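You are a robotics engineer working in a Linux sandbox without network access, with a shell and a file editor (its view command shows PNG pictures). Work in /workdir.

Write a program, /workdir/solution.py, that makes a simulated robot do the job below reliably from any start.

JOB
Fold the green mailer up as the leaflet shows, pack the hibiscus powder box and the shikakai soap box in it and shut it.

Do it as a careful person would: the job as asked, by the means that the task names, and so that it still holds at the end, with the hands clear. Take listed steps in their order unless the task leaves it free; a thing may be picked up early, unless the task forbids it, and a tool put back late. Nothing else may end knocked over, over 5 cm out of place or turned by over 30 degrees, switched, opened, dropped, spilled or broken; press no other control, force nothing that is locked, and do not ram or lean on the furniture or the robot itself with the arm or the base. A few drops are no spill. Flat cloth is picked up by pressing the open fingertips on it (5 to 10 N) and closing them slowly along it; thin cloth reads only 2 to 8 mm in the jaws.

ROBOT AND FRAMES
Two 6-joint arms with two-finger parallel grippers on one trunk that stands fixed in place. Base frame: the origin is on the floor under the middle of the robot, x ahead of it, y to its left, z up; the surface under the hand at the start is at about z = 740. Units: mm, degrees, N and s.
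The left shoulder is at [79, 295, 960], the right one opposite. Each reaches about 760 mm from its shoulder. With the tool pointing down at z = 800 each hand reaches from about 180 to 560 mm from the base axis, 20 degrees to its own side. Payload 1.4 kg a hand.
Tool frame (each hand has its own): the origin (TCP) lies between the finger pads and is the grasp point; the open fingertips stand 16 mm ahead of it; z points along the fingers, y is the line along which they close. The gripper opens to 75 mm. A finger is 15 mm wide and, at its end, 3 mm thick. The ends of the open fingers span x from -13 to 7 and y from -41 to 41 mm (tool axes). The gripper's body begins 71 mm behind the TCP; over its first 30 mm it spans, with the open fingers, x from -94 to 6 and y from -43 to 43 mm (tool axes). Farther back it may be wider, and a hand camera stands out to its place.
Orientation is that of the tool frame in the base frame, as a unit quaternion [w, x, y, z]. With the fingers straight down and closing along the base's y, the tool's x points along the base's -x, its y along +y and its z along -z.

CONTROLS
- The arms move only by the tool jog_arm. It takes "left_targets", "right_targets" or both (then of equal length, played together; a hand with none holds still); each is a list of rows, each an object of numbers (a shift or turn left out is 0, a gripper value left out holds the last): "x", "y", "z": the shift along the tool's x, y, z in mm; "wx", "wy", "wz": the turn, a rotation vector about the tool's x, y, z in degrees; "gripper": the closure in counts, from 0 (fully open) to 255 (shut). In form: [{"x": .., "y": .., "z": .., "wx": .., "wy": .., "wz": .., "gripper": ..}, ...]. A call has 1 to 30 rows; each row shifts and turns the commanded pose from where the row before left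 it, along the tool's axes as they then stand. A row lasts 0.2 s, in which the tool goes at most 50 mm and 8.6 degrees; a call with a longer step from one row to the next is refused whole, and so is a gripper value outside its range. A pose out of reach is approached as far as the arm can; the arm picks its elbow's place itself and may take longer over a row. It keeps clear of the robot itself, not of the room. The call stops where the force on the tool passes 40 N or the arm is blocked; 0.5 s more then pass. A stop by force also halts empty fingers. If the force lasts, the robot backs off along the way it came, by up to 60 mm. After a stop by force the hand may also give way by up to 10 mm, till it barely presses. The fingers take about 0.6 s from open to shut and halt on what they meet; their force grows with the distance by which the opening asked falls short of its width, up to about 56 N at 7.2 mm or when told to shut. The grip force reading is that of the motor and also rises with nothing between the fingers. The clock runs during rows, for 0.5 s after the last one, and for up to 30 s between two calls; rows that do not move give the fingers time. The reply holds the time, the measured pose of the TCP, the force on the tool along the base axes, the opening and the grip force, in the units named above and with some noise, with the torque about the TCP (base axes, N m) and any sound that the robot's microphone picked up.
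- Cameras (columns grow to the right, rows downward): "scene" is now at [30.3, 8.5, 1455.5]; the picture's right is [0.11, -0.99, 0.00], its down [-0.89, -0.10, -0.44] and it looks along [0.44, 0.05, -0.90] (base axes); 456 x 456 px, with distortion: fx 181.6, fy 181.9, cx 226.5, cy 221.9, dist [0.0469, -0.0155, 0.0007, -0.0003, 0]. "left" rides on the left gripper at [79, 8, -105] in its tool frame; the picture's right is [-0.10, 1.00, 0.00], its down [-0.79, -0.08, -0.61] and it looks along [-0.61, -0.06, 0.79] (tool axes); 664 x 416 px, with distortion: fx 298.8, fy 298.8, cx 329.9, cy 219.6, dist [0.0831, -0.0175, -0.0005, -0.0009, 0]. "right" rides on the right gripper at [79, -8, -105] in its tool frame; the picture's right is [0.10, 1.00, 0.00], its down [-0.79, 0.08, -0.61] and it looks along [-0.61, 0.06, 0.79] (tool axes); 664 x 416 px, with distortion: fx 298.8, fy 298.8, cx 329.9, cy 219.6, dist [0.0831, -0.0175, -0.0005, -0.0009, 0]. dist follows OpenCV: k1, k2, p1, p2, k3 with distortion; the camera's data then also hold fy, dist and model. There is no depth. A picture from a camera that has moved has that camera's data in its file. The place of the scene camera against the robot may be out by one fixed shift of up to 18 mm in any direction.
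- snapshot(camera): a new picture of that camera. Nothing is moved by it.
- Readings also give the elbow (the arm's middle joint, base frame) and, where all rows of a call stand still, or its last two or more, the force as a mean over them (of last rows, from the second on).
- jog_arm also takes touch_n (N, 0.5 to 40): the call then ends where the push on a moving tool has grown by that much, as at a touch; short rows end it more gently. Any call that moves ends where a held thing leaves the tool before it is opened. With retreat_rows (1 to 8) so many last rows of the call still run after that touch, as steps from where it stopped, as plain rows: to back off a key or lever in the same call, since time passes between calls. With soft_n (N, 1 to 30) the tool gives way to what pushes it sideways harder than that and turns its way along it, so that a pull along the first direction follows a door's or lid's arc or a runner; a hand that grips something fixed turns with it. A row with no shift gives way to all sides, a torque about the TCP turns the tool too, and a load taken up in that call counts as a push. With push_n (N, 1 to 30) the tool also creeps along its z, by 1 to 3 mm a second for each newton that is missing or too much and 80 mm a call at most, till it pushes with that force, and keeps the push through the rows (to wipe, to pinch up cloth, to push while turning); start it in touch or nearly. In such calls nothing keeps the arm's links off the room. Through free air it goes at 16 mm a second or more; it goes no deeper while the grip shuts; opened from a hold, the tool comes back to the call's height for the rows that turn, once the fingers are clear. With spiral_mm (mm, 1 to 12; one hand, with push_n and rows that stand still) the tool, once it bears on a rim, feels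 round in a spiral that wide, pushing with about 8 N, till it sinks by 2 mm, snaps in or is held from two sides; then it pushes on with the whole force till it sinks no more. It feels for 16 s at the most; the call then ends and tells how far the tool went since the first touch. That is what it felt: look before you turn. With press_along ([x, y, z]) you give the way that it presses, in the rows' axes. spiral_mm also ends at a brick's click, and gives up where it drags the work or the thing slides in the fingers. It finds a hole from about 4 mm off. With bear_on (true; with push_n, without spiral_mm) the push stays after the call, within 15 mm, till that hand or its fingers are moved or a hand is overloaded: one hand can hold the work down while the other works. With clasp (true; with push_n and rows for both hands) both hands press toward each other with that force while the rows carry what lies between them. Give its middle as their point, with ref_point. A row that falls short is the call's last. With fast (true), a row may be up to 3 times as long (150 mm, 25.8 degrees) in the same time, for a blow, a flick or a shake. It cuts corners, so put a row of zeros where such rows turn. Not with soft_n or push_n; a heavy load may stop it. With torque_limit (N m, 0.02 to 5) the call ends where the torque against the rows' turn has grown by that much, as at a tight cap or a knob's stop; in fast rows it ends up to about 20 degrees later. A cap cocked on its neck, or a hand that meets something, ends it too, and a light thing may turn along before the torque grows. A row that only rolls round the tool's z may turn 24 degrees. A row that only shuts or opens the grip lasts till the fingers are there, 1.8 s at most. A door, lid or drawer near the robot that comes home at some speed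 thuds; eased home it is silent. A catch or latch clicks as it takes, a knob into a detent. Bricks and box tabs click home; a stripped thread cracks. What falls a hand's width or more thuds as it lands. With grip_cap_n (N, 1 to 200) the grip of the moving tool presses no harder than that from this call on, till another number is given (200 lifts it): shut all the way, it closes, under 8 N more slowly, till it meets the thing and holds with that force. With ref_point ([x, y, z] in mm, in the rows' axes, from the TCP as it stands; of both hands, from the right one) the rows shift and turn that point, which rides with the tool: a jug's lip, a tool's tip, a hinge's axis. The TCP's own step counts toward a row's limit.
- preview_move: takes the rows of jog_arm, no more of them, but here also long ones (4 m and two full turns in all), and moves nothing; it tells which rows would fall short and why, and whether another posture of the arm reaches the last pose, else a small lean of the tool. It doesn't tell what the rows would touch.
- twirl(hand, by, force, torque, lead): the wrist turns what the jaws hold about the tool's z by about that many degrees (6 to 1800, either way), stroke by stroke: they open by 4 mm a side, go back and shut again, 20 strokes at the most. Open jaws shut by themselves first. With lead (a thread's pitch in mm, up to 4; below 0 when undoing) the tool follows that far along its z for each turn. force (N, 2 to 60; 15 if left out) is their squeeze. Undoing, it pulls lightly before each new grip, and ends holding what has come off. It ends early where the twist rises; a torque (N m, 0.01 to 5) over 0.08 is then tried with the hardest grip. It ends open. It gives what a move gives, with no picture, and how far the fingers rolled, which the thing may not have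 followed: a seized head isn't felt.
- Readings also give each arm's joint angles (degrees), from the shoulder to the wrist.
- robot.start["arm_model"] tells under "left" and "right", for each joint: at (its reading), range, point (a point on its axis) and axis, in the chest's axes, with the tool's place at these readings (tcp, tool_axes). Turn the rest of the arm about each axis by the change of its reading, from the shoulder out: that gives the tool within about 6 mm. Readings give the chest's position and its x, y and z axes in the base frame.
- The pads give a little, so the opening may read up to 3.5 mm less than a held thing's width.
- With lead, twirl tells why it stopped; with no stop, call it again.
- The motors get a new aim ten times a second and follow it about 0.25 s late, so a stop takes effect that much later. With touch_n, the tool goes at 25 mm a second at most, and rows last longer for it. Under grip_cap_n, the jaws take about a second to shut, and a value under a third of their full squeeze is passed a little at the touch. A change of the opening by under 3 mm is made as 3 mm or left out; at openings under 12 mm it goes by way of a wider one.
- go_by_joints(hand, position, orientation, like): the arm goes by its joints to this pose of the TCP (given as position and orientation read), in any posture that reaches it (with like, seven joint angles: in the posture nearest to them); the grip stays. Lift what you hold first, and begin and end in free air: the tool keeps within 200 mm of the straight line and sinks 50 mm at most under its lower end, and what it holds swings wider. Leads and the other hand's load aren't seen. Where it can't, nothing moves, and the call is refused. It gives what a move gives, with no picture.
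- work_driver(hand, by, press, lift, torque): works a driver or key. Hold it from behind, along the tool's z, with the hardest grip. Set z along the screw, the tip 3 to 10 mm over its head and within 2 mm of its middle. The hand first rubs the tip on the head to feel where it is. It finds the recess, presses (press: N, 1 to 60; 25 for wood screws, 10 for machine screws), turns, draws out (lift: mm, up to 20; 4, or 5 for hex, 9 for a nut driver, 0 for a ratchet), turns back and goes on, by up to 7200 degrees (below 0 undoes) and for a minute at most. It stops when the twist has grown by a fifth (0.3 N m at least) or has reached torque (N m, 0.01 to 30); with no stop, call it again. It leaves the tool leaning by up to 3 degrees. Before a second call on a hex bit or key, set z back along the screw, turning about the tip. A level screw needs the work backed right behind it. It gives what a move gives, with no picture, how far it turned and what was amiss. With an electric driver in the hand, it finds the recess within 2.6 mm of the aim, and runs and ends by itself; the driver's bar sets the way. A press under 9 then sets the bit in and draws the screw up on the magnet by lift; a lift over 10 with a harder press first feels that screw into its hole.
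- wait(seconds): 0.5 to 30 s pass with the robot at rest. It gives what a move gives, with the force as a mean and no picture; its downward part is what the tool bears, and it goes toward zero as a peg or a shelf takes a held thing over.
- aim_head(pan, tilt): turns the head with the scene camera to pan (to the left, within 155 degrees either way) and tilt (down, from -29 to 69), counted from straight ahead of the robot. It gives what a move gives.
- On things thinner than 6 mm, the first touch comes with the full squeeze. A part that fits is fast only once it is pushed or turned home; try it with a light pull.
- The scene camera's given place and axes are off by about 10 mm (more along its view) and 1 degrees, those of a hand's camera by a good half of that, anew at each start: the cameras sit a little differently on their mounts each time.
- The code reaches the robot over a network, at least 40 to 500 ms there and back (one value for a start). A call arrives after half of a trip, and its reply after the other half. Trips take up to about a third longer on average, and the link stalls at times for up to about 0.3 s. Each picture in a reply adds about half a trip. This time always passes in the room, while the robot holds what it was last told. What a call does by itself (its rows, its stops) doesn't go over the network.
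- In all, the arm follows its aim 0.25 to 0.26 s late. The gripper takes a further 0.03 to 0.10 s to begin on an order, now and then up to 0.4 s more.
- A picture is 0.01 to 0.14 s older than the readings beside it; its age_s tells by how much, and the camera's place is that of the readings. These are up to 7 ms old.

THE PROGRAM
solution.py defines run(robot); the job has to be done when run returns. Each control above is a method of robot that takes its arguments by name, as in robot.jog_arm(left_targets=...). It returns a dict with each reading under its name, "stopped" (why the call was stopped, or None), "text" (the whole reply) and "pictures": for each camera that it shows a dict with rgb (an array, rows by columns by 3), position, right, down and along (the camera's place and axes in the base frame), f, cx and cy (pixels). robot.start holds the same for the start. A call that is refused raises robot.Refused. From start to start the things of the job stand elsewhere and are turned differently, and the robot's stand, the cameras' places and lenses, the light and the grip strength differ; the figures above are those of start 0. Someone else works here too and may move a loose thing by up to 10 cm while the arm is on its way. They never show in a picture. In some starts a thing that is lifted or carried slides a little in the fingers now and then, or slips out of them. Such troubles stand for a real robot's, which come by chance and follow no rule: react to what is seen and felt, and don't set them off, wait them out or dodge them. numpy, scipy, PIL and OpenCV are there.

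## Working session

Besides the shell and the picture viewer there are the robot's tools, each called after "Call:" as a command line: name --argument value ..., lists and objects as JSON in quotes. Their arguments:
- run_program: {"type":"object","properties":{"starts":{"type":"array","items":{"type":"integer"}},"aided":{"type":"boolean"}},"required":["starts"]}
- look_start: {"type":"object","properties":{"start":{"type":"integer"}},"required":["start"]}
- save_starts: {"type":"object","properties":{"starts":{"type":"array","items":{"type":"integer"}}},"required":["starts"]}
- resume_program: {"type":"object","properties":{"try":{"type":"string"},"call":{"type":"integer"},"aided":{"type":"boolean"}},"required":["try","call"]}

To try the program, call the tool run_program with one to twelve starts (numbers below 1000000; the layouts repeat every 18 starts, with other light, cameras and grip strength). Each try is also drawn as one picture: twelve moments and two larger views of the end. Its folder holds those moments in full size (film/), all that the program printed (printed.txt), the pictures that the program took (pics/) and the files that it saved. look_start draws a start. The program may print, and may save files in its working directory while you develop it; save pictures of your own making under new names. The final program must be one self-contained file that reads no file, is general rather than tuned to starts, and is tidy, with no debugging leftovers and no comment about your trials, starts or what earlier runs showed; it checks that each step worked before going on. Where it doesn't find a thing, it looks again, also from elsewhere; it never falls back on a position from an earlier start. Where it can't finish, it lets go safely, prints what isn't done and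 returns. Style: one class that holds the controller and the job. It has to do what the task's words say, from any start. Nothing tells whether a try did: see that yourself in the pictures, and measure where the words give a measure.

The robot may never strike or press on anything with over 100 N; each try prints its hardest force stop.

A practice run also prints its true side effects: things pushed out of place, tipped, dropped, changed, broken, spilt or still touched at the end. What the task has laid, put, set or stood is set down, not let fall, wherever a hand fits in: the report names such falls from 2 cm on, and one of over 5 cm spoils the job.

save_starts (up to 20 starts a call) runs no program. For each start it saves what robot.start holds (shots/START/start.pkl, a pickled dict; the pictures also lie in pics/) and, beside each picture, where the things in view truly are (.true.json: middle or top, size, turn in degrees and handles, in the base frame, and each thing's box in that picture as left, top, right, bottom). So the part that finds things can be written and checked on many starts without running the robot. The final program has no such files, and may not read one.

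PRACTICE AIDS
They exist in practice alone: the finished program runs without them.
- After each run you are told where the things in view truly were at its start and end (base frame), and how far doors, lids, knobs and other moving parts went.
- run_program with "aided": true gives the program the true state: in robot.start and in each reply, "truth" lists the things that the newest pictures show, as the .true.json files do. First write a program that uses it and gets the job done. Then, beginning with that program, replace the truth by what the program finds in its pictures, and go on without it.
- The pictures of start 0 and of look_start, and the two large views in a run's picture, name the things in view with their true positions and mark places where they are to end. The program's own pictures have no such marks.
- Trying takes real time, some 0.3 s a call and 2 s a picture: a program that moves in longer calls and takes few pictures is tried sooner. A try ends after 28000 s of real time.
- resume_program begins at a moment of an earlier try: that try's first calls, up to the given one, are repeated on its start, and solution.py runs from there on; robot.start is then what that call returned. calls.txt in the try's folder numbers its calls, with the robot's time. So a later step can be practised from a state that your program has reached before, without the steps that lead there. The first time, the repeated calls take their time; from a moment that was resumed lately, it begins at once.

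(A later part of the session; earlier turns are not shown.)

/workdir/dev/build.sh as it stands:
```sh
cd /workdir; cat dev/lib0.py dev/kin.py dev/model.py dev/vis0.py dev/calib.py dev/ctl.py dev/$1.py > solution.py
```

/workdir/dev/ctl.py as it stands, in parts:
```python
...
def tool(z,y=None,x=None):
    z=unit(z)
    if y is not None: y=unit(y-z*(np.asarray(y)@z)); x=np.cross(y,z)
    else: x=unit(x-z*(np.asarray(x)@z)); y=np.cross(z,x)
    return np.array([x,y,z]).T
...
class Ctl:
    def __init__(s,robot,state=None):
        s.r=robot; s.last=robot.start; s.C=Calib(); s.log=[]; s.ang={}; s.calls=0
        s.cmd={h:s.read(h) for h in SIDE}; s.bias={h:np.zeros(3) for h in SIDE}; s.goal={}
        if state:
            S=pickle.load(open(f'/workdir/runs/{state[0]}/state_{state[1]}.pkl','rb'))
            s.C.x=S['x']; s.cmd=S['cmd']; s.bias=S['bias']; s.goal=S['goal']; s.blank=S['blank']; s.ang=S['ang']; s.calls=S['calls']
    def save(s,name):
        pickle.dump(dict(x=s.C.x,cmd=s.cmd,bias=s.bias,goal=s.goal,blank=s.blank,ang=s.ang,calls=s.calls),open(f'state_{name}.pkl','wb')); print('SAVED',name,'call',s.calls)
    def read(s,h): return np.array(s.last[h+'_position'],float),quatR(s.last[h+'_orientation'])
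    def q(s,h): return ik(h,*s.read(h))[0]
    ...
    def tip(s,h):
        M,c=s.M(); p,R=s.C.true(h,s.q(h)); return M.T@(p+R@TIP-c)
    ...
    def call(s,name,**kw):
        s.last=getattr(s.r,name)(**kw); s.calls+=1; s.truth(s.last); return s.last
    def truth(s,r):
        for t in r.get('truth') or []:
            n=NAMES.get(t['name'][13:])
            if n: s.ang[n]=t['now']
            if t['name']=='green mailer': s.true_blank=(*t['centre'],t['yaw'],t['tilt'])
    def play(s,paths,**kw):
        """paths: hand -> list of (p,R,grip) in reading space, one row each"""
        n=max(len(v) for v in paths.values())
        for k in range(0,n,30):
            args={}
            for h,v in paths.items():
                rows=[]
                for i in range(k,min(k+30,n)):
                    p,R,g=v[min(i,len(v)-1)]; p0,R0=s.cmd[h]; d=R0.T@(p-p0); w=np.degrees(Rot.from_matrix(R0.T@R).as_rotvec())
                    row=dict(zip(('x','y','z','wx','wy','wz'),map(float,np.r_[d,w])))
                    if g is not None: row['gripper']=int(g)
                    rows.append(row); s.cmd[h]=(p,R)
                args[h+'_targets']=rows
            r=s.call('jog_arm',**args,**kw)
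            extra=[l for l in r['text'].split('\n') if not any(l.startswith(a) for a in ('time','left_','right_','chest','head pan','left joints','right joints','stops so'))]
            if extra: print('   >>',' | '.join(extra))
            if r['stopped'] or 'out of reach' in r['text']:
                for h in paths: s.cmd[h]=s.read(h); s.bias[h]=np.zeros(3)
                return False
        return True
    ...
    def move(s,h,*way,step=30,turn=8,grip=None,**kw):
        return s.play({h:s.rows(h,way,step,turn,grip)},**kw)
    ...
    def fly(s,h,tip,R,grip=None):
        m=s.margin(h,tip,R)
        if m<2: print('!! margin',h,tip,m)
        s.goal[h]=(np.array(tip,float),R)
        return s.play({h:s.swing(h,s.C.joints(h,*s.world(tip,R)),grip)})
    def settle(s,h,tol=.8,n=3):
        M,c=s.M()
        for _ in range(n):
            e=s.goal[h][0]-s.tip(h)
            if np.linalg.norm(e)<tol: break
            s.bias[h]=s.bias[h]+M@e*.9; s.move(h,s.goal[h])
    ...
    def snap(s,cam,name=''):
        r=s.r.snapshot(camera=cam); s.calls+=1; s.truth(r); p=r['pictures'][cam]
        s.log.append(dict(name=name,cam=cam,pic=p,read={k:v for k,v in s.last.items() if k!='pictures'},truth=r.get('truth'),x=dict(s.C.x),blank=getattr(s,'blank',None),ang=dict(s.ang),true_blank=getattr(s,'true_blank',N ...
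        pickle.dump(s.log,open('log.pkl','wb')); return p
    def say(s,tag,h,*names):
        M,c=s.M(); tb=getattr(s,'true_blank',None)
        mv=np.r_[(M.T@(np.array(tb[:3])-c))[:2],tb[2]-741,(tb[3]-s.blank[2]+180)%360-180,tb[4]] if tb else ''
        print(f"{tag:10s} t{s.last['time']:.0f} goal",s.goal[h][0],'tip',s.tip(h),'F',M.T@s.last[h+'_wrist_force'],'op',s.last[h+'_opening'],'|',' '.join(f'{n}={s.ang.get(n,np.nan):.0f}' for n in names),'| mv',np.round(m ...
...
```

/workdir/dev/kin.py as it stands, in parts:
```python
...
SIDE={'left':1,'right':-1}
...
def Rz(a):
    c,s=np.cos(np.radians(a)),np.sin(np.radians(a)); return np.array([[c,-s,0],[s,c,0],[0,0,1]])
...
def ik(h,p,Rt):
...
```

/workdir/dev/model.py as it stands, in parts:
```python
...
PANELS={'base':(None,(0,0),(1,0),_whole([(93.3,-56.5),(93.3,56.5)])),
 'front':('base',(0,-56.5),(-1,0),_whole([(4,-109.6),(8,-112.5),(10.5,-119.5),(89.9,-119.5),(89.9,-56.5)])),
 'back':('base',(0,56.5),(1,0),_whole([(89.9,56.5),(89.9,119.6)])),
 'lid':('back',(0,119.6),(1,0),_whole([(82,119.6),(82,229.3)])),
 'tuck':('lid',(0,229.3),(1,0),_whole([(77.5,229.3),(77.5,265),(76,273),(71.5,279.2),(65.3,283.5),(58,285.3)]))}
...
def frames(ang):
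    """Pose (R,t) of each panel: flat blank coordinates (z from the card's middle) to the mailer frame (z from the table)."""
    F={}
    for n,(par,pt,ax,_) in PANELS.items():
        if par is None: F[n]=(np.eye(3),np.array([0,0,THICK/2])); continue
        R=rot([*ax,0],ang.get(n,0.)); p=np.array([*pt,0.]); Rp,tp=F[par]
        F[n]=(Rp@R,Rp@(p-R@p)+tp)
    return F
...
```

Call:
resume_program --try "006_start13" --call 57 --aided true

```text
start 13: the program ran to its end; ended at 128 s after 44 calls; force stops 0; side effects: hair mailer is still touched; picture: runs/007_start13/film.png
truly, at the start (base frame, mm): green mailer middle [409.0, -35.0, 741.0], turned -80.0 degrees; hibiscus powder box middle [502.0, 205.0, 749.0], turned 17.0 degrees; green mailer inside top [413.0, -35.0, 743.0], turned -80.0 degrees; shikakai soap box middle [372.0, 252.0, 749.0], turned -177.0 degrees; green mailer left inner wall middle [376.0, 156.0, 741.0], turned to 0.0 degrees (shut 90.0, open 0.0); green mailer left wall top middle [382.0, 122.0, 741.0], turned to 0.0 degrees (shut 90.0, open 0.0); green mailer left outer wall middle [388.0, 88.0, 741.0], turned to -0.0 degrees (shut 90.0, open 0.0); green mailer left front ear middle [304.0, 63.0, 741.0], turned to -0.0 degrees (shut 90.0, open 0.0); folded uniform shorts middle [378.0, -617.0, 763.0], turned -90.0 degrees; green mailer left back ear middle [475.0, 93.0, 741.0], turned to 0.0 degrees (shut 90.0, open 0.0); folded uniform shorts middle [366.0, -627.0, 747.0], turned -91.0 degrees; green mailer right inner wall middle [442.0, -227.0, 741.0], turned to 0.0 degrees (shut 90.0, open 0.0); green mailer left lid wing middle [563.0, 98.0, 741.0], turned to 0.0 degrees (shut 90.0, open 0.0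); green mailer front wall middle [323.0, -50.0, 741.0], turned to 0.0 degrees (shut 90.0, open 0.0); green mailer right front ear middle [343.0, -163.0, 741.0], turned to -0.0 degrees (shut 90.0, open 0.0); green mailer right wall top middle [436.0, -193.0, 741.0], turned to 0.0 degrees (shut 90.0, open 0.0)
truly, at the end (base frame, mm): green mailer middle [411.0, -38.0, 741.0], turned -80.0 degrees; hibiscus powder box middle [502.0, 205.0, 749.0], turned 17.0 degrees; green mailer inside top [415.0, -38.0, 743.0], turned -80.0 degrees; shikakai soap box middle [372.0, 252.0, 749.0], turned -177.0 degrees; green mailer right inner wall middle [444.0, -230.0, 743.0], turned to 1.0 degrees (shut 90.0, open 0.0); green mailer back wall middle [497.0, -23.0, 741.0], turned to 0.0 degrees (shut 90.0, open 0.0); green mailer right wall top middle [438.0, -196.0, 742.0], turned to 1.2 degrees (shut 90.0, open 0.0); green mailer front wall middle [324.0, -53.0, 742.0], turned to 0.0 degrees (shut 90.0, open 0.0); green mailer left outer wall middle [389.0, 85.0, 741.0], turned to 0.0 degrees (shut 90.0, open 0.0); green mailer right outer wall middle [432.0, -162.0, 742.0], turned to 0.2 degrees (shut 90.0, open 0.0); green mailer left back ear middle [476.0, 90.0, 742.0], turned to 0.0 degrees (shut 90.0, open 0.0); green mailer left front ear middle [306.0, 60.0, 742.0], turned to 0.0 degrees (shut 90.0, open 0.0); green mailer left wall top middle [383.0, 119.0, 742.0], turned to -0.0 degrees (shut 90.0, open 0.0); green mailer right back ear middle [516.0, -137.0, 742.0], turned to 0.0 degrees (shut 90.0, open 0.0); green mailer right front ear middle [345.0, -166.0, 742.0], turned to 0.0 degrees (shut 90.0, open 0.0); green mailer left inner wall middle [377.0, 153.0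, 742.0], turned to -0.0 degrees (shut 90.0, open 0.0)
truly, parts that move: green mailer left inner wall turns from 90 (shut) to 0 (open) degrees: 0 at the start, 0 to 0 on the way, -0 at the end; green mailer left wall top turns from 90 (shut) to 0 (open) degrees: 0 at the start, 0 to 0 on the way, -0 at the end; green mailer left outer wall turns from 90 (shut) to 0 (open) degrees: -0 at the start, -0 to -0 on the way, 0 at the end; green mailer left front ear turns from 90 (shut) to 0 (open) degrees: -0 at the start, -0 to -0 on the way, 0 at the end; green mailer left back ear turns from 90 (shut) to 0 (open) degrees: 0 at the start, 0 to 0 on the way, 0 at the end; green mailer right inner wall turns from 90 (shut) to 0 (open) degrees: 0 at the start, 0 to 1.4 on the way, 1 at the end; green mailer left lid wing turns from 90 (shut) to 0 (open) degrees: 0 at the start, 0 to 0 on the way, 0 at the end; green mailer front wall turns from 90 (shut) to 0 (open) degrees: 0 at the start, 0 to 0 on the way, 0 at the end
p [193.1   4.6  15.4] F [3.1 1.  2.5] op 75.0 | outerR=0 topR=-0 innerR=0 | mv [3 0 0 0 0]
up         t103 goal [183.3   1.   21.8] tip [192.2   3.9  16.5] F [ 2.8  1.7 -0.6] op 75.0 | outerR=0 topR=-0 innerR=0 | mv [3 0 0 0 0]
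up         t104 goal [183.3   1.   27.8] tip [191.8   3.8  19.9] F [ 2.7 -0.3 -1.1] op 75.0 | outerR=1 topR=0 innerR=0 | mv [3 0 0 0 0]
up         t105 goal [183.3   1.   35.8] tip [191.5   3.4  26.8] F [ 2.4 -0.7 -1.7] op 75.0 | outerR=3 topR=2 innerR=1 | mv [3 0 0 0 0]
off        t106 goal [208.    1.   35.8] tip [207.5   0.8  32.9] F [-0.9  0.4  0.1] op 75.0 | outerR=0 topR=1 innerR=1 | mv [3 0 0 0 0]
--- tilt 45 off [-26.5   0.   26.5]
down       t112 goal [209.5   1.   24.5] tip [210.1   1.4  28. ] F [0.7 0.7 2.9] op 74.8 | outerR=0 topR=1 innerR=1 | mv [3 0 0 0 0]
in         t114 goal [190.8   1.   24.5] tip [203.1   3.2  27.8] F [ 4.2 -0.2  2.7] op 75.0 | outerR=0 topR=1 innerR=1 | mv [3 0 0 0 0]
up         t115 goal [190.8   1.   32.5] tip [199.    3.2  28.2] F [ 1.4  2.2 -0.9] op 75.0 | outerR=0 topR=1 innerR=1 | mv [3 1 0 0 0]
up         t116 goal [190.8   1.   38.5] tip [198.1   2.1  29.5] F [ 1.3  1.5 -0.3] op 75.0 | outerR=1 topR=1 innerR=1 | mv [3 0 0 0 0]
up         t117 goal [190.8   1.   46.5] tip [197.4   1.4  36.9] F [ 3.7  4.2 -1.9] op 75.0 | outerR=4 topR=2 innerR=1 | mv [3 0 0 0 0]
off        t119 goal [215.5   1.   46.5] tip [216.    0.8  47.5] F [-0.9 -3.   1.4] op 75.0 | outerR=-0 topR=1 innerR=1 | mv [3 0 0 0 0]
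!! margin right [219.2   1.   52.5] -0.3516469333924448
!! margin right [219.2   1.   52.5] -0.3516469333924448
--- tilt 60 off [-18.8   0.   32.5]
down       t122 goal [217.2   1.   30.5] tip [217.6   1.   34.4] F [-2.6 -5.6  2.7] op 75.0 | outerR=0 topR=1 innerR=1 | mv [3 1 0 0 0]
in         t124 goal [198.6   1.   30.5] tip [210.1   3.7  34.6] F [4.8 1.8 3. ] op 74.8 | outerR=0 topR=1 innerR=1 | mv [3 1 0 0 0]
up         t125 goal [198.6   1.   38.5] tip [207.9   2.9  35.1] F [2.9 0.9 0.6] op 75.0 | outerR=0 topR=1 innerR=1 | mv [3 1 0 0 0]
up         t126 goal [198.6   1.   44.5] tip [207.9   2.8  37.1] F [ 3.2  1.5 -1.7] op 75.0 | outerR=1 topR=1 innerR=1 | mv [3 1 0 0 0]
up         t127 goal [198.6   1.   52.5] tip [203.4  -0.   45.2] F [ 0.9  0.4 -0.7] op 75.0 | outerR=0 topR=1 innerR=1 | mv [3 1 0 0 0]
!! margin right [223.2   1.   52.5] -1.5710426026128346
off        t128 goal [223.2   1.   52.5] tip [221.8   2.2  53.5] F [-3.2 -3.1  1. ] op 75.0 | outerR=0 topR=1 innerR=1 | mv [3 1 0 0 0]
```

```bash
cd /workdir; cat > dev/e7.py <<'E'
def run(robot):
    s=Ctl(robot,('006_start13','ready'))
    RL=s.goal['left'][1]
    s.move('left',([-20,0,-22],RL))
    s.move('right',([240,0,20],s.goal['right'][1]))
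    tilt=40
    R=tool([-np.sin(np.radians(tilt)),0,-np.cos(np.radians(tilt))],x=[0,-1,0])
    sg=np.sign(R[0,1]); off=-R[:,1]*sg*37.5
    for N,hx,L,y in ((('fearR','front'),89.9,52.4,-85),(('outerR','topR','innerR'),93.3,132,0)):
        P=lambda x,z:(np.array([x+2,y,z])+off,R)
        A=lambda r,a:P(hx+r*np.cos(np.radians(a)),1.3+r*np.sin(np.radians(a)))
        s.move('right',P(hx+L+10,60),P(hx+L+10,20),grip=0); s.settle('right'); s.snap('right')
        s.move('right',P(hx+L+9,-2),P(hx+L-10,-2),P(hx+L-10,18),step=4); s.say('up',"right",*N)
        if L<100:
            s.move('right',A(38,25),A(36,40),step=4); s.say('40',"right",*N)
            for a in (40,70,90,120,150,170):
                s.move('right',*[A(36,b) for b in range(20,a+1,10)],step=6); s.say(f'at{a}',"right",*N)
                s.move('right',*[A(36,b) for b in range(a,9,-10)],step=6); s.say('  back',"right",*N)
            s.call('wait',seconds=20); s.say('  wait',"right",*N); s.snap('right')
        else:
            s.move('right',A(118,15),A(110,25),step=4); s.say('25',"right",*N)
            s.move('right',A(70,35),A(50,40),step=4); s.say('40',"right",*N); s.snap('right')
            for a in (60,90,110):
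                s.move('right',*[A(50,b) for b in range(40,a+1,10)],step=6); s.say(f'at{a}',"right",*N)
                s.move('right',*[A(50,b) for b in range(a,9,-10)],step=6); s.say('  back',"right",*N)
            s.snap('right')
        s.move('right',P(240,20))
E
sh dev/build.sh e7
```

```text
(no output)
```

Call:
resume_program --try "006_start13" --call 57 --aided true

```text
start 13: the program ran to its end; ended at 214 s after 43 calls; force stops 0; side effects: hair mailer is still touched; picture: runs/008_start13/film.png
truly, at the start (base frame, mm): green mailer middle [409.0, -35.0, 741.0], turned -80.0 degrees; hibiscus powder box middle [502.0, 205.0, 749.0], turned 17.0 degrees; green mailer inside top [413.0, -35.0, 743.0], turned -80.0 degrees; shikakai soap box middle [372.0, 252.0, 749.0], turned -177.0 degrees; green mailer left inner wall middle [376.0, 156.0, 741.0], turned to 0.0 degrees (shut 90.0, open 0.0); green mailer left wall top middle [382.0, 122.0, 741.0], turned to 0.0 degrees (shut 90.0, open 0.0); green mailer left outer wall middle [388.0, 88.0, 741.0], turned to -0.0 degrees (shut 90.0, open 0.0); green mailer left front ear middle [304.0, 63.0, 741.0], turned to -0.0 degrees (shut 90.0, open 0.0); folded uniform shorts middle [378.0, -617.0, 763.0], turned -90.0 degrees; green mailer left back ear middle [475.0, 93.0, 741.0], turned to 0.0 degrees (shut 90.0, open 0.0); folded uniform shorts middle [366.0, -627.0, 747.0], turned -91.0 degrees; green mailer right inner wall middle [442.0, -227.0, 741.0], turned to 0.0 degrees (shut 90.0, open 0.0); green mailer left lid wing middle [563.0, 98.0, 741.0], turned to 0.0 degrees (shut 90.0, open 0.0); green mailer front wall middle [323.0, -50.0, 741.0], turned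 to 0.0 degrees (shut 90.0, open 0.0); green mailer right front ear middle [343.0, -163.0, 741.0], turned to -0.0 degrees (shut 90.0, open 0.0); green mailer right wall top middle [436.0, -193.0, 741.0], turned to 0.0 degrees (shut 90.0, open 0.0)
truly, at the end (base frame, mm): green mailer middle [411.0, -39.0, 741.0], turned -80.0 degrees; hibiscus powder box middle [502.0, 205.0, 749.0], turned 17.0 degrees; green mailer inside top [415.0, -38.0, 743.0], turned -80.0 degrees; shikakai soap box middle [372.0, 252.0, 749.0], turned -177.0 degrees; green mailer right inner wall middle [444.0, -230.0, 741.0], turned to 0.0 degrees (shut 90.0, open 0.0); green mailer right wall top middle [438.0, -197.0, 742.0], turned to -0.0 degrees (shut 90.0, open 0.0); green mailer back wall middle [498.0, -24.0, 741.0], turned to 0.0 degrees (shut 90.0, open 0.0); green mailer front wall middle [324.0, -54.0, 742.0], turned to 0.0 degrees (shut 90.0, open 0.0); green mailer left outer wall middle [390.0, 84.0, 741.0], turned to 0.0 degrees (shut 90.0, open 0.0); green mailer right outer wall middle [432.0, -162.0, 741.0], turned to 0.0 degrees (shut 90.0, open 0.0); green mailer left back ear middle [477.0, 89.0, 742.0], turned to 0.0 degrees (shut 90.0, open 0.0); green mailer left front ear middle [306.0, 60.0, 742.0], turned to 0.0 degrees (shut 90.0, open 0.0); green mailer left wall top middle [384.0, 119.0, 742.0], turned to -0.0 degrees (shut 90.0, open 0.0); green mailer right back ear middle [516.0, -138.0, 742.0], turned to 0.0 degrees (shut 90.0, open 0.0); green mailer right front ear middle [345.0, -167.0, 742.0], turned to 0.0 degrees (shut 90.0, open 0.0); green mailer left inner wall middle [378.0, 152.0, 742.0], turned to -0.0 degrees (shut 90.0, open 0.0)
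truly, parts that move: green mailer left inner wall turns from 90 (shut) to 0 (open) degrees: 0 at the start, 0 to 0 on the way, -0 at the end; green mailer left wall top turns from 90 (shut) to 0 (open) degrees: 0 at the start, 0 to 0 on the way, -0 at the end; green mailer left outer wall turns from 90 (shut) to 0 (open) degrees: -0 at the start, -0 to -0 on the way, 0 at the end; green mailer left front ear turns from 90 (shut) to 0 (open) degrees: -0 at the start, -0 to -0 on the way, 0 at the end; green mailer left back ear turns from 90 (shut) to 0 (open) degrees: 0 at the start, 0 to 0 on the way, 0 at the end; green mailer right inner wall turns from 90 (shut) to 0 (open) degrees: 0 at the start, 0 to 0 on the way, 0 at the end; green mailer left lid wing turns from 90 (shut) to 0 (open) degrees: 0 at the start, 0 to 0 on the way, 0 at the end; green mailer front wall turns from 90 (shut) to 0 (open) degrees: 0 at the start, 0 to 0 on the way, 0 at the end
t=0 | mv [3 0 0 0 0]
  back     t104 goal [ 98.6 -85.   31.7] tip [102.5 -85.8  31.8] F [-0.6 -1.1  0.9] op 75.0 | fearR=0 front=0 | mv [3 0 0 0 0]
at90       t108 goal [ 63.2 -85.   61.4] tip [ 68.6 -85.9  56.4] F [ 0.4  1.3 -0.7] op 75.0 | fearR=0 front=0 | mv [3 0 0 0 0]
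  back     t112 goal [ 98.6 -85.   31.7] tip [101.8 -85.2  31.6] F [-0.9 -1.5 -0.4] op 75.0 | fearR=0 front=0 | mv [3 0 0 0 0]
at120      t118 goal [ 45.2 -85.   56.6] tip [ 49.8 -83.5  55.3] F [0.1 0.5 0. ] op 75.0 | fearR=0 front=0 | mv [3 0 0 0 0]
  back     t123 goal [ 98.6 -85.   31.7] tip [102.2 -85.1  31.2] F [-0.8 -2.5  0.7] op 75.0 | fearR=0 front=0 | mv [3 0 0 0 0]
at150      t129 goal [ 32.  -85.   43.4] tip [ 35.8 -83.6  44.6] F [ 0.8 -0.8  1.2] op 75.0 | fearR=0 front=0 | mv [3 0 0 0 0]
  back     t136 goal [ 98.6 -85.   31.7] tip [101.6 -85.   31.9] F [-0.9 -0.6  0.8] op 75.0 | fearR=0 front=0 | mv [3 1 0 0 0]
at170      t144 goal [ 27.7 -85.   31.7] tip [ 31.5 -83.1  33. ] F [ 0.9 -1.   0.6] op 75.0 | fearR=0 front=0 | mv [3 1 0 0 0]
  back     t152 goal [ 98.6 -85.   31.7] tip [101.7 -86.   30.8] F [-1.2 -0.4  0.6] op 75.0 | fearR=0 front=0 | mv [3 1 0 0 0]
  wait     t172 goal [ 98.6 -85.   31.7] tip [101.9 -85.5  30.9] F [-0.4 -0.4  0.9] op 75.0 | fearR=0 front=0 | mv [3 1 0 0 0]
up         t183 goal [188.6   0.   42.1] tip [188.7  -2.2  33.9] F [ 0.4 -0.4 -0.7] op 75.0 | outerR=0 topR=-0 innerR=0 | mv [4 1 0 0 0]
25         t186 goal [166.3   0.   71.9] tip [165.5   0.4  65.8] F [ 2.3  5.3 -2.5] op 75.0 | outerR=0 topR=-0 innerR=0 | mv [4 1 0 0 0]
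40         t190 goal [104.9   0.   57.5] tip [105.7   0.9  53.2] F [-0.2  1.   0.5] op 75.0 | outerR=0 topR=-0 innerR=0 | mv [4 1 0 0 0]
at60       t192 goal [91.6  0.  68.7] tip [90.6 -0.4 63.1] F [ 1.5  1.4 -1.6] op 75.0 | outerR=0 topR=-0 innerR=0 | mv [4 1 0 0 0]
  back     t195 goal [115.8   0.   34.1] tip [113.4  -0.1  33.6] F [-1.  -1.5  0.2] op 75.0 | outerR=0 topR=-0 innerR=0 | mv [4 1 0 0 0]
at90       t199 goal [66.6  0.  75.4] tip [66.6 -0.4 70.5] F [ 0.1  0.3 -1.2] op 75.0 | outerR=0 topR=-0 innerR=0 | mv [4 1 0 0 0]
  back     t203 goal [115.8   0.   34.1] tip [113.4   0.5  34.8] F [0.  0.1 0.5] op 75.0 | outerR=0 topR=-0 innerR=0 | mv [4 1 0 0 0]
at110      t207 goal [49.5  0.  72.4] tip [47.4  0.4 69.8] F [ 0.5  1.4 -0.3] op 75.0 | outerR=0 topR=-0 innerR=0 | mv [4 1 0 0 0]
  back     t212 goal [115.8   0.   34.1] tip [113.2   0.1  35.1] F [ 0.3 -0.7  0.8] op 75.0 | outerR=0 topR=-0 innerR=0 | mv [4 1 0 0 0]
```

```bash
cd /workdir; cat > dev/e7.py <<'E'
def run(robot):
    s=Ctl(robot,('006_start13','ready'))
    RL=s.goal['left'][1]
    s.move('left',([-20,0,-22],RL))
    s.move('right',([240,0,20],s.goal['right'][1]))
    s.blank[:2]=411,-38.3
    tilt=35
    R=tool([-np.sin(np.radians(tilt)),0,-np.cos(np.radians(tilt))],x=[0,-1,0])
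    sg=np.sign(R[0,1]); off=-R[:,1]*sg*37.5
    def say(tag,N): print(f'{tag:8s} goal',s.goal['right'][0]-off,'pad',s.tip('right')-off,' '.join(f'{n}={s.ang[n]:.1f}' for n in N))
    for N,hx,L,y in ((('fearR','front'),89.9,52.4,-83),(('outerR','topR','innerR'),93.3,132,0)):
        P=lambda x,z:(np.array([x,y,z])+off,R)
        A=lambda r,a:P(hx+r*np.cos(np.radians(a)),1.3+r*np.sin(np.radians(a)))
        s.move('right',P(hx+L+10,60),P(hx+L+10,20),grip=0); s.settle('right'); s.snap('right')
        s.move('right',P(hx+L+9,-6),step=8); say('down',N)
        s.move('right',P(hx+L-14,-4),step=5); say('in',N); s.snap('right')
        s.move('right',P(hx+L-14,12),step=3); say('up',N)
        s.move('right',P(hx+L-14,22),step=3); say('up',N); s.snap('right')
        if s.ang[N[0]]<2: continue
        if L<100:
            s.move('right',A(36,40),step=4); say('40',N)
            for a in (40,70,100,130,170):
                s.move('right',*[A(34,b) for b in range(20,a+1,10)],step=8); say(f'at{a}',N)
                s.move('right',*[A(34,b) for b in range(a,9,-10)],step=8); say('  back',N)
            s.call('wait',seconds=20); say('  wait',N); s.snap('right')
        else:
            s.move('right',A(118,15),A(110,25),step=4); say('25',N)
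            s.move('right',A(70,35),A(50,40),step=4); say('40',N); s.snap('right')
            for a in (60,90,110):
                s.move('right',*[A(50,b) for b in range(40,a+1,10)],step=8); say(f'at{a}',N)
                s.move('right',*[A(50,b) for b in range(a,9,-10)],step=8); say('  back',N)
            s.snap('right')
        s.move('right',P(240,20))
E
sh dev/build.sh e7
```

```text
(no output)
```

Call:
resume_program --try "006_start13" --call 57 --aided true

```text
start 13: the program ran to its end; ended at 108 s after 24 calls; force stops 0; side effects: hair mailer is still touched; picture: runs/009_start13/film.png
truly, at the start (base frame, mm): green mailer middle [409.0, -35.0, 741.0], turned -80.0 degrees; hibiscus powder box middle [502.0, 205.0, 749.0], turned 17.0 degrees; green mailer inside top [413.0, -35.0, 743.0], turned -80.0 degrees; shikakai soap box middle [372.0, 252.0, 749.0], turned -177.0 degrees; green mailer left inner wall middle [376.0, 156.0, 741.0], turned to 0.0 degrees (shut 90.0, open 0.0); green mailer left wall top middle [382.0, 122.0, 741.0], turned to 0.0 degrees (shut 90.0, open 0.0); green mailer left outer wall middle [388.0, 88.0, 741.0], turned to -0.0 degrees (shut 90.0, open 0.0); green mailer left front ear middle [304.0, 63.0, 741.0], turned to -0.0 degrees (shut 90.0, open 0.0); folded uniform shorts middle [378.0, -617.0, 763.0], turned -90.0 degrees; green mailer left back ear middle [475.0, 93.0, 741.0], turned to 0.0 degrees (shut 90.0, open 0.0); folded uniform shorts middle [366.0, -627.0, 747.0], turned -91.0 degrees; green mailer right inner wall middle [442.0, -227.0, 741.0], turned to 0.0 degrees (shut 90.0, open 0.0); green mailer left lid wing middle [563.0, 98.0, 741.0], turned to 0.0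 degrees (shut 90.0, open 0.0); green mailer front wall middle [323.0, -50.0, 741.0], turned to 0.0 degrees (shut 90.0, open 0.0); green mailer right front ear middle [343.0, -163.0, 741.0], turned to -0.0 degrees (shut 90.0, open 0.0); green mailer right wall top middle [436.0, -193.0, 741.0], turned to 0.0 degrees (shut 90.0, open 0.0)
truly, at the end (base frame, mm): green mailer middle [410.0, -37.0, 741.0], turned -80.0 degrees; hibiscus powder box middle [502.0, 205.0, 749.0], turned 17.0 degrees; green mailer inside top [414.0, -37.0, 743.0], turned -80.0 degrees; shikakai soap box middle [372.0, 252.0, 749.0], turned -177.0 degrees; green mailer right inner wall middle [443.0, -229.0, 743.0], turned to 0.4 degrees (shut 90.0, open 0.0); green mailer right wall top middle [437.0, -195.0, 742.0], turned to 0.5 degrees (shut 90.0, open 0.0); green mailer right outer wall middle [431.0, -161.0, 742.0], turned to 0.6 degrees (shut 90.0, open 0.0); green mailer back wall middle [497.0, -23.0, 741.0], turned to 0.0 degrees (shut 90.0, open 0.0); green mailer front wall middle [324.0, -52.0, 742.0], turned to 0.0 degrees (shut 90.0, open 0.0); green mailer left outer wall middle [390.0, 86.0, 742.0], turned to 0.0 degrees (shut 90.0, open 0.0); green mailer right front ear middle [344.0, -165.0, 742.0], turned to 0.6 degrees (shut 90.0, open 0.0); green mailer left back ear middle [477.0, 90.0, 742.0], turned to 0.0 degrees (shut 90.0, open 0.0); green mailer right back ear middle [515.0, -136.0, 742.0], turned to 0.0 degrees (shut 90.0, open 0.0); green mailer left front ear middle [306.0, 62.0, 742.0], turned to 0.0 degrees (shut 90.0, open 0.0); green mailer left wall top middle [384.0, 120.0, 742.0], turned to -0.0 degrees (shut 90.0, open 0.0); green mailer left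 inner wall middle [378.0, 154.0, 742.0], turned to -0.0 degrees (shut 90.0, open 0.0)
truly, parts that move: green mailer left inner wall turns from 90 (shut) to 0 (open) degrees: 0 at the start, 0 to 0 on the way, -0 at the end; green mailer left wall top turns from 90 (shut) to 0 (open) degrees: 0 at the start, 0 to 0 on the way, -0 at the end; green mailer left outer wall turns from 90 (shut) to 0 (open) degrees: -0 at the start, -0 to -0 on the way, 0 at the end; green mailer left front ear turns from 90 (shut) to 0 (open) degrees: -0 at the start, -0 to -0 on the way, 0 at the end; green mailer left back ear turns from 90 (shut) to 0 (open) degrees: 0 at the start, 0 to 0 on the way, 0 at the end; green mailer right inner wall turns from 90 (shut) to 0 (open) degrees: 0 at the start, 0 to 0.4 on the way, 0.4 at the end; green mailer left lid wing turns from 90 (shut) to 0 (open) degrees: 0 at the start, 0 to 0 on the way, 0 at the end; green mailer front wall turns from 90 (shut) to 0 (open) degrees: 0 at the start, 0 to 0 on the way, 0 at the end
down     goal [151.3 -83.   -6. ] pad [151.8 -81.6   0.7] fearR=0.0 front=0.0
in       goal [128.3 -83.   -4. ] pad [148.4 -80.4  -0.6] fearR=0.0 front=0.0
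up       goal [128.3 -83.   12. ] pad [136.7 -82.2   4.9] fearR=0.6 front=0.0
up       goal [128.3 -83.   22. ] pad [135.5 -83.4  14.9] fearR=0.6 front=0.0
down     goal [234.3   0.   -6. ] pad [234.7   1.3   0.7] outerR=0.0 topR=-0.0 innerR=0.0
in       goal [211.3   0.   -4. ] pad [224.4   3.8  -0.3] outerR=0.0 topR=-0.0 innerR=0.0
up       goal [211.3   0.   12. ] pad [221.9   2.3   3.4] outerR=1.0 topR=0.1 innerR=0.0
up       goal [211.3   0.   22. ] pad [213.6  -2.3  13.3] outerR=0.6 topR=0.5 innerR=0.4
```

```bash
cd /workdir; cat > dev/crop.py <<'E'
import sys
from PIL import Image,ImageDraw
# usage: crop.py cols scale x0 y0 x1 y1 files (after turning hand pictures upright)
cols=int(sys.argv[1]);sc=float(sys.argv[2]);box=tuple(map(int,sys.argv[3:7]));f=sys.argv[7:]
w,h=int((box[2]-box[0])*sc),int((box[3]-box[1])*sc)
W=Image.new('RGB',(w*cols,h*((len(f)+cols-1)//cols)))
for i,x in enumerate(f):
    im=Image.open(x).convert('RGB'); im=im.rotate(180) if im.size==(664,416) else im
    W.paste(im.crop(box).resize((w,h),Image.LANCZOS).point(lambda v:int(255*(v/255)**.75)),(w*(i%cols),h*(i//cols))); ImageDraw.Draw(W).text((w*(i%cols)+3,h*(i//cols)+3),x.split('/')[-1],fill=(255,255,0))
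W.save('/workdir/pics/a.png')
E
python3 dev/crop.py 3 2.5 330 170 510 320 $(ls runs/009_start13/pics/*_right.png | tail -6)
```

```text
(no output)
```

View /workdir/pics/a.png

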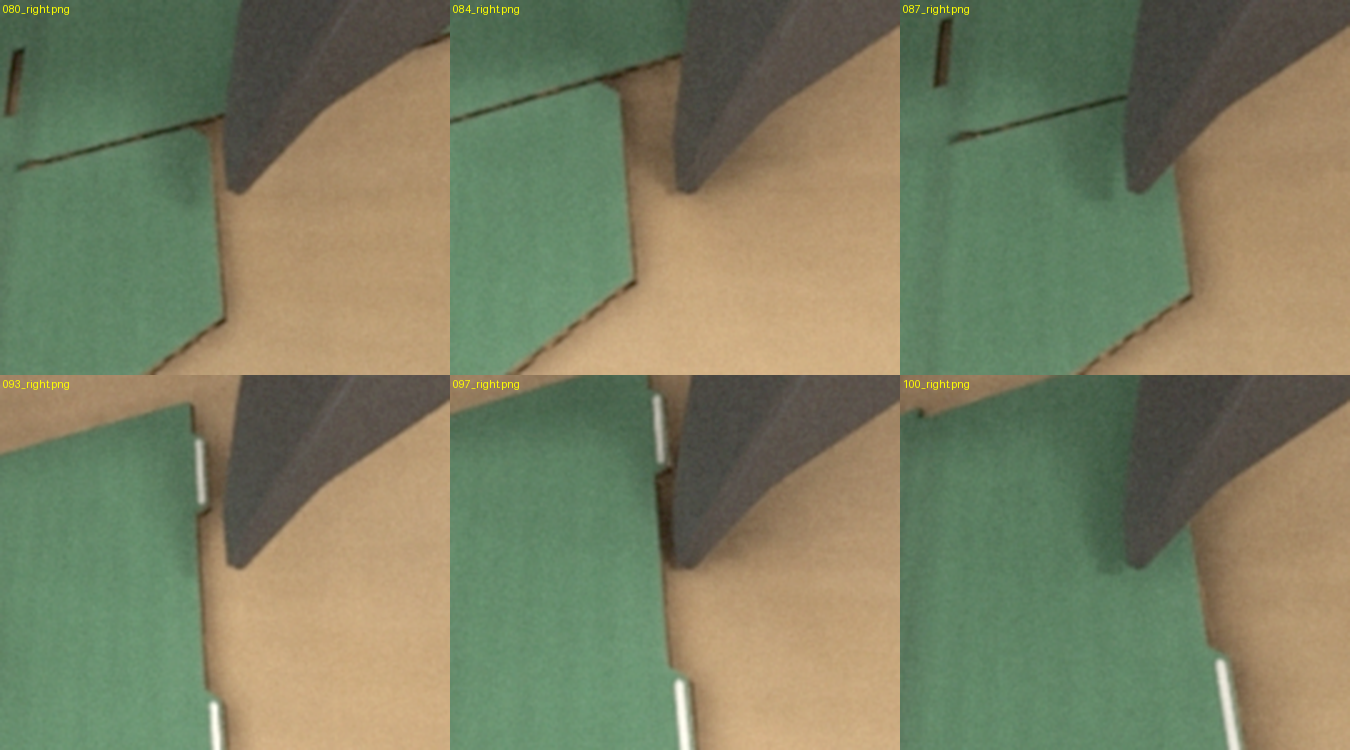

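```bash
cd /workdir; python3 - <<'E'
s=open('dev/ctl.py').read()
s=s.replace("""            extra=[l for""","""            s.mech.append({h:(ik(h,*s.cmd[h])[0],s.q(h),r[h+'_wrist_force'],r[h+'_torque']) for h in SIDE})
            extra=[l for""")
s=s.replace("s.ang={}; s.calls=0","s.ang={}; s.calls=0; s.mech=[]; s.cen={}")
s=s.replace("if n: s.ang[n]=t['now']","if n: s.ang[n]=t['now']; piv[n]=t['pivot']")
s=s.replace("""    def truth(s,r):
""","""    def sync(s):
        \"\"\"aided: take the mailer's pose from the truth\"\"\"
        F=frames(s.ang); A=[[0,0]]; B=[s.true_blank[:2]]
        for n,p in s.piv.items():
            par,pt=PANELS[n][:2]; pt=(pt[0],{'bear':88.7,'fear':-88.7,'wing':172.7}.get(n[:4],pt[1]))
            if par=='base' or all(abs(v)<3 for v in s.ang.values()): A.append((F[par][0]@[*pt,0]+F[par][1])[:2]); B.append(p[:2])
        A,B=np.array(A,float),np.array(B,float); a,b=A-A.mean(0),B-B.mean(0)
        y=np.degrees(np.arctan2((a[:,0]*b[:,1]-a[:,1]*b[:,0]).sum(),(a*b).sum())) if len(A)>2 else s.true_blank[3]
        s.blank=np.r_[B.mean(0)-Rz(y)[:2,:2]@A.mean(0),y]
    def truth(s,r):
        piv=s.piv={}
""")
open('dev/ctl.py','w').write(s)
E
cat > dev/e8.py <<'E'
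def run(robot):
    s=Ctl(robot,('006_start13','ready'))
    RL=s.goal['left'][1]
    s.move('left',([-20,0,-28],RL))
    s.move('right',([240,0,20],s.goal['right'][1]))
    for N,hx,L,y in ((('fearR',),89.9,52.4,-83),(('outerR','topR','innerR'),93.3,132,0)):
      for tilt in (4,12,22,35):
        for push in (8,16):
            R=tool([-np.sin(np.radians(tilt)),0,-np.cos(np.radians(tilt))],x=[0,-1,0])
            sg=np.sign(R[0,1]); off=-R[:,1]*sg*37.5
            P=lambda x,z:(np.array([hx+L+x,y,z])+off,R)
            pad=lambda:s.tip('right')-off-[hx+L,y,0]
            def H():
                F=frames(s.ang)[N[-1]]; return (F[0]@[hx+L,y,0]+F[1])[2]-1.35
            s.sync()
            s.move('right',P(4,12),grip=0); s.settle('right')
            s.move('right',P(4,-3),step=5); a=pad()
            s.move('right',P(-push,-1),step=4); b=pad(); h0=H()
            s.move('right',P(-push,12),step=2); c=pad(); h1=H()
            s.move('right',P(-push-3,24),step=2); d=pad(); h2=H()
            s.move('right',P(8,26),step=8); h3=H()
            print(N[0],tilt,push,a,b,c,d,'H %.1f %.1f %.1f rest %.1f'%(h0,h1,h2,h3))
            if h3>.3: s.move('right',P(8,40),P(-8,40),P(-8,-6),P(-8,20),step=15)
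    pickle.dump(s.mech,open('mech.pkl','wb'))
E
sh dev/build.sh e8
```

```text
(no output)
```

Call:
resume_program --try "006_start13" --call 57 --aided true

```text
start 13: the program ran to its end; ended at 311 s after 154 calls; force stops 0; side effects: hair mailer is still touched; picture: runs/010_start13/film.png
truly, at the start (base frame, mm): green mailer middle [409.0, -35.0, 741.0], turned -80.0 degrees; hibiscus powder box middle [502.0, 205.0, 749.0], turned 17.0 degrees; green mailer inside top [413.0, -35.0, 743.0], turned -80.0 degrees; shikakai soap box middle [372.0, 252.0, 749.0], turned -177.0 degrees; green mailer left inner wall middle [376.0, 156.0, 741.0], turned to 0.0 degrees (shut 90.0, open 0.0); green mailer left wall top middle [382.0, 122.0, 741.0], turned to 0.0 degrees (shut 90.0, open 0.0); green mailer left outer wall middle [388.0, 88.0, 741.0], turned to -0.0 degrees (shut 90.0, open 0.0); green mailer left front ear middle [304.0, 63.0, 741.0], turned to -0.0 degrees (shut 90.0, open 0.0); folded uniform shorts middle [378.0, -617.0, 763.0], turned -90.0 degrees; green mailer left back ear middle [475.0, 93.0, 741.0], turned to 0.0 degrees (shut 90.0, open 0.0); folded uniform shorts middle [366.0, -627.0, 747.0], turned -91.0 degrees; green mailer right inner wall middle [442.0, -227.0, 741.0], turned to 0.0 degrees (shut 90.0, open 0.0); green mailer left lid wing middle [563.0, 98.0, 741.0], turned to 0.0 degrees (shut 90.0, open 0.0); green mailer front wall middle [323.0, -50.0, 741.0], turned to 0.0 degrees (shut 90.0, open 0.0); green mailer right front ear middle [343.0, -163.0, 741.0], turned to -0.0 degrees (shut 90.0, open 0.0); green mailer right wall top middle [436.0, -193.0, 741.0], turned to 0.0 degrees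 (shut 90.0, open 0.0)
truly, at the end (base frame, mm): green mailer middle [409.0, -20.0, 741.0], turned -95.0 degrees; hibiscus powder box middle [524.0, 208.0, 749.0], turned 14.0 degrees; green mailer inside top [413.0, -21.0, 743.0], turned -95.0 degrees; shikakai soap box middle [372.0, 252.0, 749.0], turned -177.0 degrees; green mailer right inner wall middle [392.0, -214.0, 742.0], turned to 0.0 degrees (shut 90.0, open 0.0); green mailer right wall top middle [395.0, -180.0, 742.0], turned to -0.1 degrees (shut 90.0, open 0.0); green mailer right outer wall middle [398.0, -145.0, 742.0], turned to 0.0 degrees (shut 90.0, open 0.0); green mailer back wall middle [497.0, -28.0, 741.0], turned to 0.0 degrees (shut 90.0, open 0.0); green mailer front wall middle [322.0, -13.0, 741.0], turned to 0.0 degrees (shut 90.0, open 0.0); green mailer left outer wall middle [420.0, 104.0, 742.0], turned to 0.5 degrees (shut 90.0, open 0.0); green mailer right front ear middle [313.0, -127.0, 744.0], turned to 6.1 degrees (shut 90.0, open 0.0); green mailer right back ear middle [485.0, -143.0, 742.0], turned to 0.3 degrees (shut 90.0, open 0.0); green mailer left back ear middle [506.0, 86.0, 742.0], turned to 0.3 degrees (shut 90.0, open 0.0); green mailer left front ear middle [333.0, 102.0, 742.0], turned to 0.1 degrees (shut 90.0, open 0.0); green mailer left wall top middle [423.0, 139.0, 742.0], turned to 0.1 degrees (shut 90.0, open 0.0); green mailer lid middle [583.0, -36.0, 741.0], turned to -0.0 degrees (shut 90.0, open 0.0)
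truly, parts that move: green mailer left inner wall turns from 90 (shut) to 0 (open) degrees: 0 at the start, 0 to 0 on the way, -0 at the end; green mailer left wall top turns from 90 (shut) to 0 (open) degrees: 0 at the start, 0 to 0.1 on the way, 0.1 at the end; green mailer left outer wall turns from 90 (shut) to 0 (open) degrees: -0 at the start, -0 to 0.6 on the way, 0.5 at the end; green mailer left front ear turns from 90 (shut) to 0 (open) degrees: -0 at the start, -0 to 0.2 on the way, 0.1 at the end; green mailer left back ear turns from 90 (shut) to 0 (open) degrees: 0 at the start, 0 to 0.4 on the way, 0.3 at the end; green mailer right inner wall turns from 90 (shut) to 0 (open) degrees: 0 at the start, 0 to 5.7 on the way, 0 at the end; green mailer left lid wing turns from 90 (shut) to 0 (open) degrees: 0 at the start, 0 to 0 on the way, 0 at the end; green mailer front wall turns from 90 (shut) to 0 (open) degrees: 0 at the start, 0 to 0.2 on the way, 0 at the end
fearR 4 8 [2.1 2.5 2. ] [-7.6  1.   1.8] [-7.4  1.   9.9] [-8.4  0.4 23.1] H 0.4 0.4 0.4 rest 0.4
fearR 4 16 [ 1.8  3.1 -0.8] [-1.3  1.8 -1. ] [-1.5  1.9  5.6] [-14.7   1.7  19.1] H 1.8 7.7 0.3 rest 0.3
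fearR 12 8 [3.6 1.3 1.3] [-0.7  0.2  0. ] [-3.6  0.1  9.6] [-7.   0.7 22.3] H 0.3 2.5 2.5 rest 2.5
fearR 12 16 [ 3.2  2.6 -0.5] [-1.5  0.6 -2.5] [-1.9  0.9  3.3] [-4.5  0.8 15.1] H 0.0 5.1 17.1 rest 3.0
fearR 22 8 [ 4.9 -0.1  0.7] [-1.  -2.1  0.5] [-1.1 -1.9  8.8] [-7.1 -2.2 22.6] H 2.1 9.5 4.0 rest 4.0
fearR 22 16 [ 4.2 -0.2  0.3] [ 1.7 -0.5 -1.9] [-2.1 -1.2  1.3] [-4.4 -1.3 13.9] H 2.7 4.2 16.4 rest 3.9
fearR 35 8 [2.9 2.3 1.2] [0.9 3.  0.2] [-2.6  0.7  5.1] [-5.2  0.5 16.4] H 3.7 8.1 19.4 rest 4.8
fearR 35 16 [3.5 1.4 1.1] [-1.3  2.3 -0.4] [-4.7  0.3  5.4] [-8.3 -0.2 16.6] H 4.3 10.5 21.6 rest 6.8
outerR 4 8 [ 3.1  2.2 -0.5] [-1.2  0.6 -1.6] [-1.1  0.5  6.1] [-5.9  0.8 18.8] H -0.0 6.7 2.8 rest 2.8
outerR 4 16 [ 2.9  1.9 -0.5] [-2.7  0.3 -0.4] [-2.5  0.4  6.6] [-4.7  0.3 18.7] H 1.3 8.3 20.6 rest 1.3
outerR 12 8 [3.2 3.5 2.9] [-5.9  1.6  3.4] [-5.7 -0.1 10.8] [-8.5  0.5 23.3] H -0.0 -0.0 -0.0 rest -0.0
outerR 12 16 [ 3.2  0.2 -0.6] [-2.6 -0.5 -1.5] [-2.5 -0.6  4.5] [-4.2 -0.6 16.2] H 0.7 6.2 18.2 rest 1.5
outerR 22 8 [4.7 1.4 1.3] [-1.5  0.   0.3] [-2.  -1.1  8.1] [-7.1 -1.1 21.1] H -0.1 2.8 2.8 rest 2.8
outerR 22 16 [4.5 0.9 0.1] [-2.7 -0.7 -1. ] [-2.9 -0.6  4.9] [-4.2 -0.7 17.1] H 0.0 5.3 18.1 rest 1.7
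outerR 35 8 [4.7 1.1 0.8] [1.4 1.8 0.7] [-3.5 -1.3  6.1] [-7.5 -1.6 17.6] H -0.1 -0.1 -0.1 rest -0.1
outerR 35 16 [4.3 0.3 0.7] [-1.   2.2 -0.8] [-3.   1.4  1.2] [-4.2  0.9 11.7] H -0.1 1.0 11.8 rest 2.4
```

```bash
cd /workdir; cat > dev/e9.py <<'E'
def run(robot):
    s=Ctl(robot,('006_start13','ready'))
    s.move('right',([240,0,20],s.goal['right'][1]))
    RL=s.goal['left'][1]
    s.move('left',([-20,0,25],RL)); RL=tool([.3,0,-1],y=[0,-1,0]); s.fly('left',[-20,0,25],RL,grip=0); s.settle('left'); s.move('left',([-20,0,-25],RL),step=8)
    tilt=28
    R=tool([-np.sin(np.radians(tilt)),0,-np.cos(np.radians(tilt))],x=[0,-1,0])
    sg=np.sign(R[0,1]); off=-R[:,1]*sg*37.5
    def say(tag,N): print(f'{tag:8s}',s.tip('right')-off,' '.join(f'{s.ang[n]:.1f}' for n in N))
    for N,hx,L,y in ((('fearR','front'),89.9,52.4,-83),(('outerR','topR','innerR'),93.3,132,0)):
        s.sync()
        P=lambda x,z:(np.array([x,y,z])+off,R)
        A=lambda r,a:P(hx+r*np.cos(np.radians(a)),1.3+r*np.sin(np.radians(a)))
        s.move('right',P(hx+L+10,70),P(hx+L+4,12),grip=0); s.settle('right')
        s.move('right',P(hx+L+4,-3),step=5)
        s.move('right',P(hx+L-17,-1),step=4)
        s.move('right',P(hx+L-17,12),P(hx+L-22,24),step=2); say('up',N)
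        if s.ang[N[0]]<2: continue
        if L<100:
            s.move('right',A(32,55),A(30,65),step=3); say('55',N)
            s.move('right',A(34,30),A(34,5),step=4); say(' back',N)
            for a in (70,90,110,130,170):
                s.move('right',*[A(34,b) for b in range(10,a+1,10)],step=8); say(f'at{a}',N)
                s.move('right',*[A(34,b) for b in range(a,9,-10)],step=8); say(' back',N)
            s.call('wait',seconds=20); say(' wait',N); s.snap('right')
            s.move('right',P(160,20))
        else:
            s.move('right',A(108,18),A(100,28),step=3); say('25',N)
            s.move('right',A(70,35),A(50,40),step=4); say('40',N); s.snap('right')
            for a in (60,90,110,130):
                s.move('right',*[A(50,b) for b in range(40,a+1,10)],step=8); say(f'at{a}',N)
                s.move('right',*[A(50,b) for b in range(a,9,-10)],step=8); say(' back',N)
            s.call('wait',seconds=20); say(' wait',N);s.snap('right')
E
sh dev/build.sh e9
```

```text
(no output)
```

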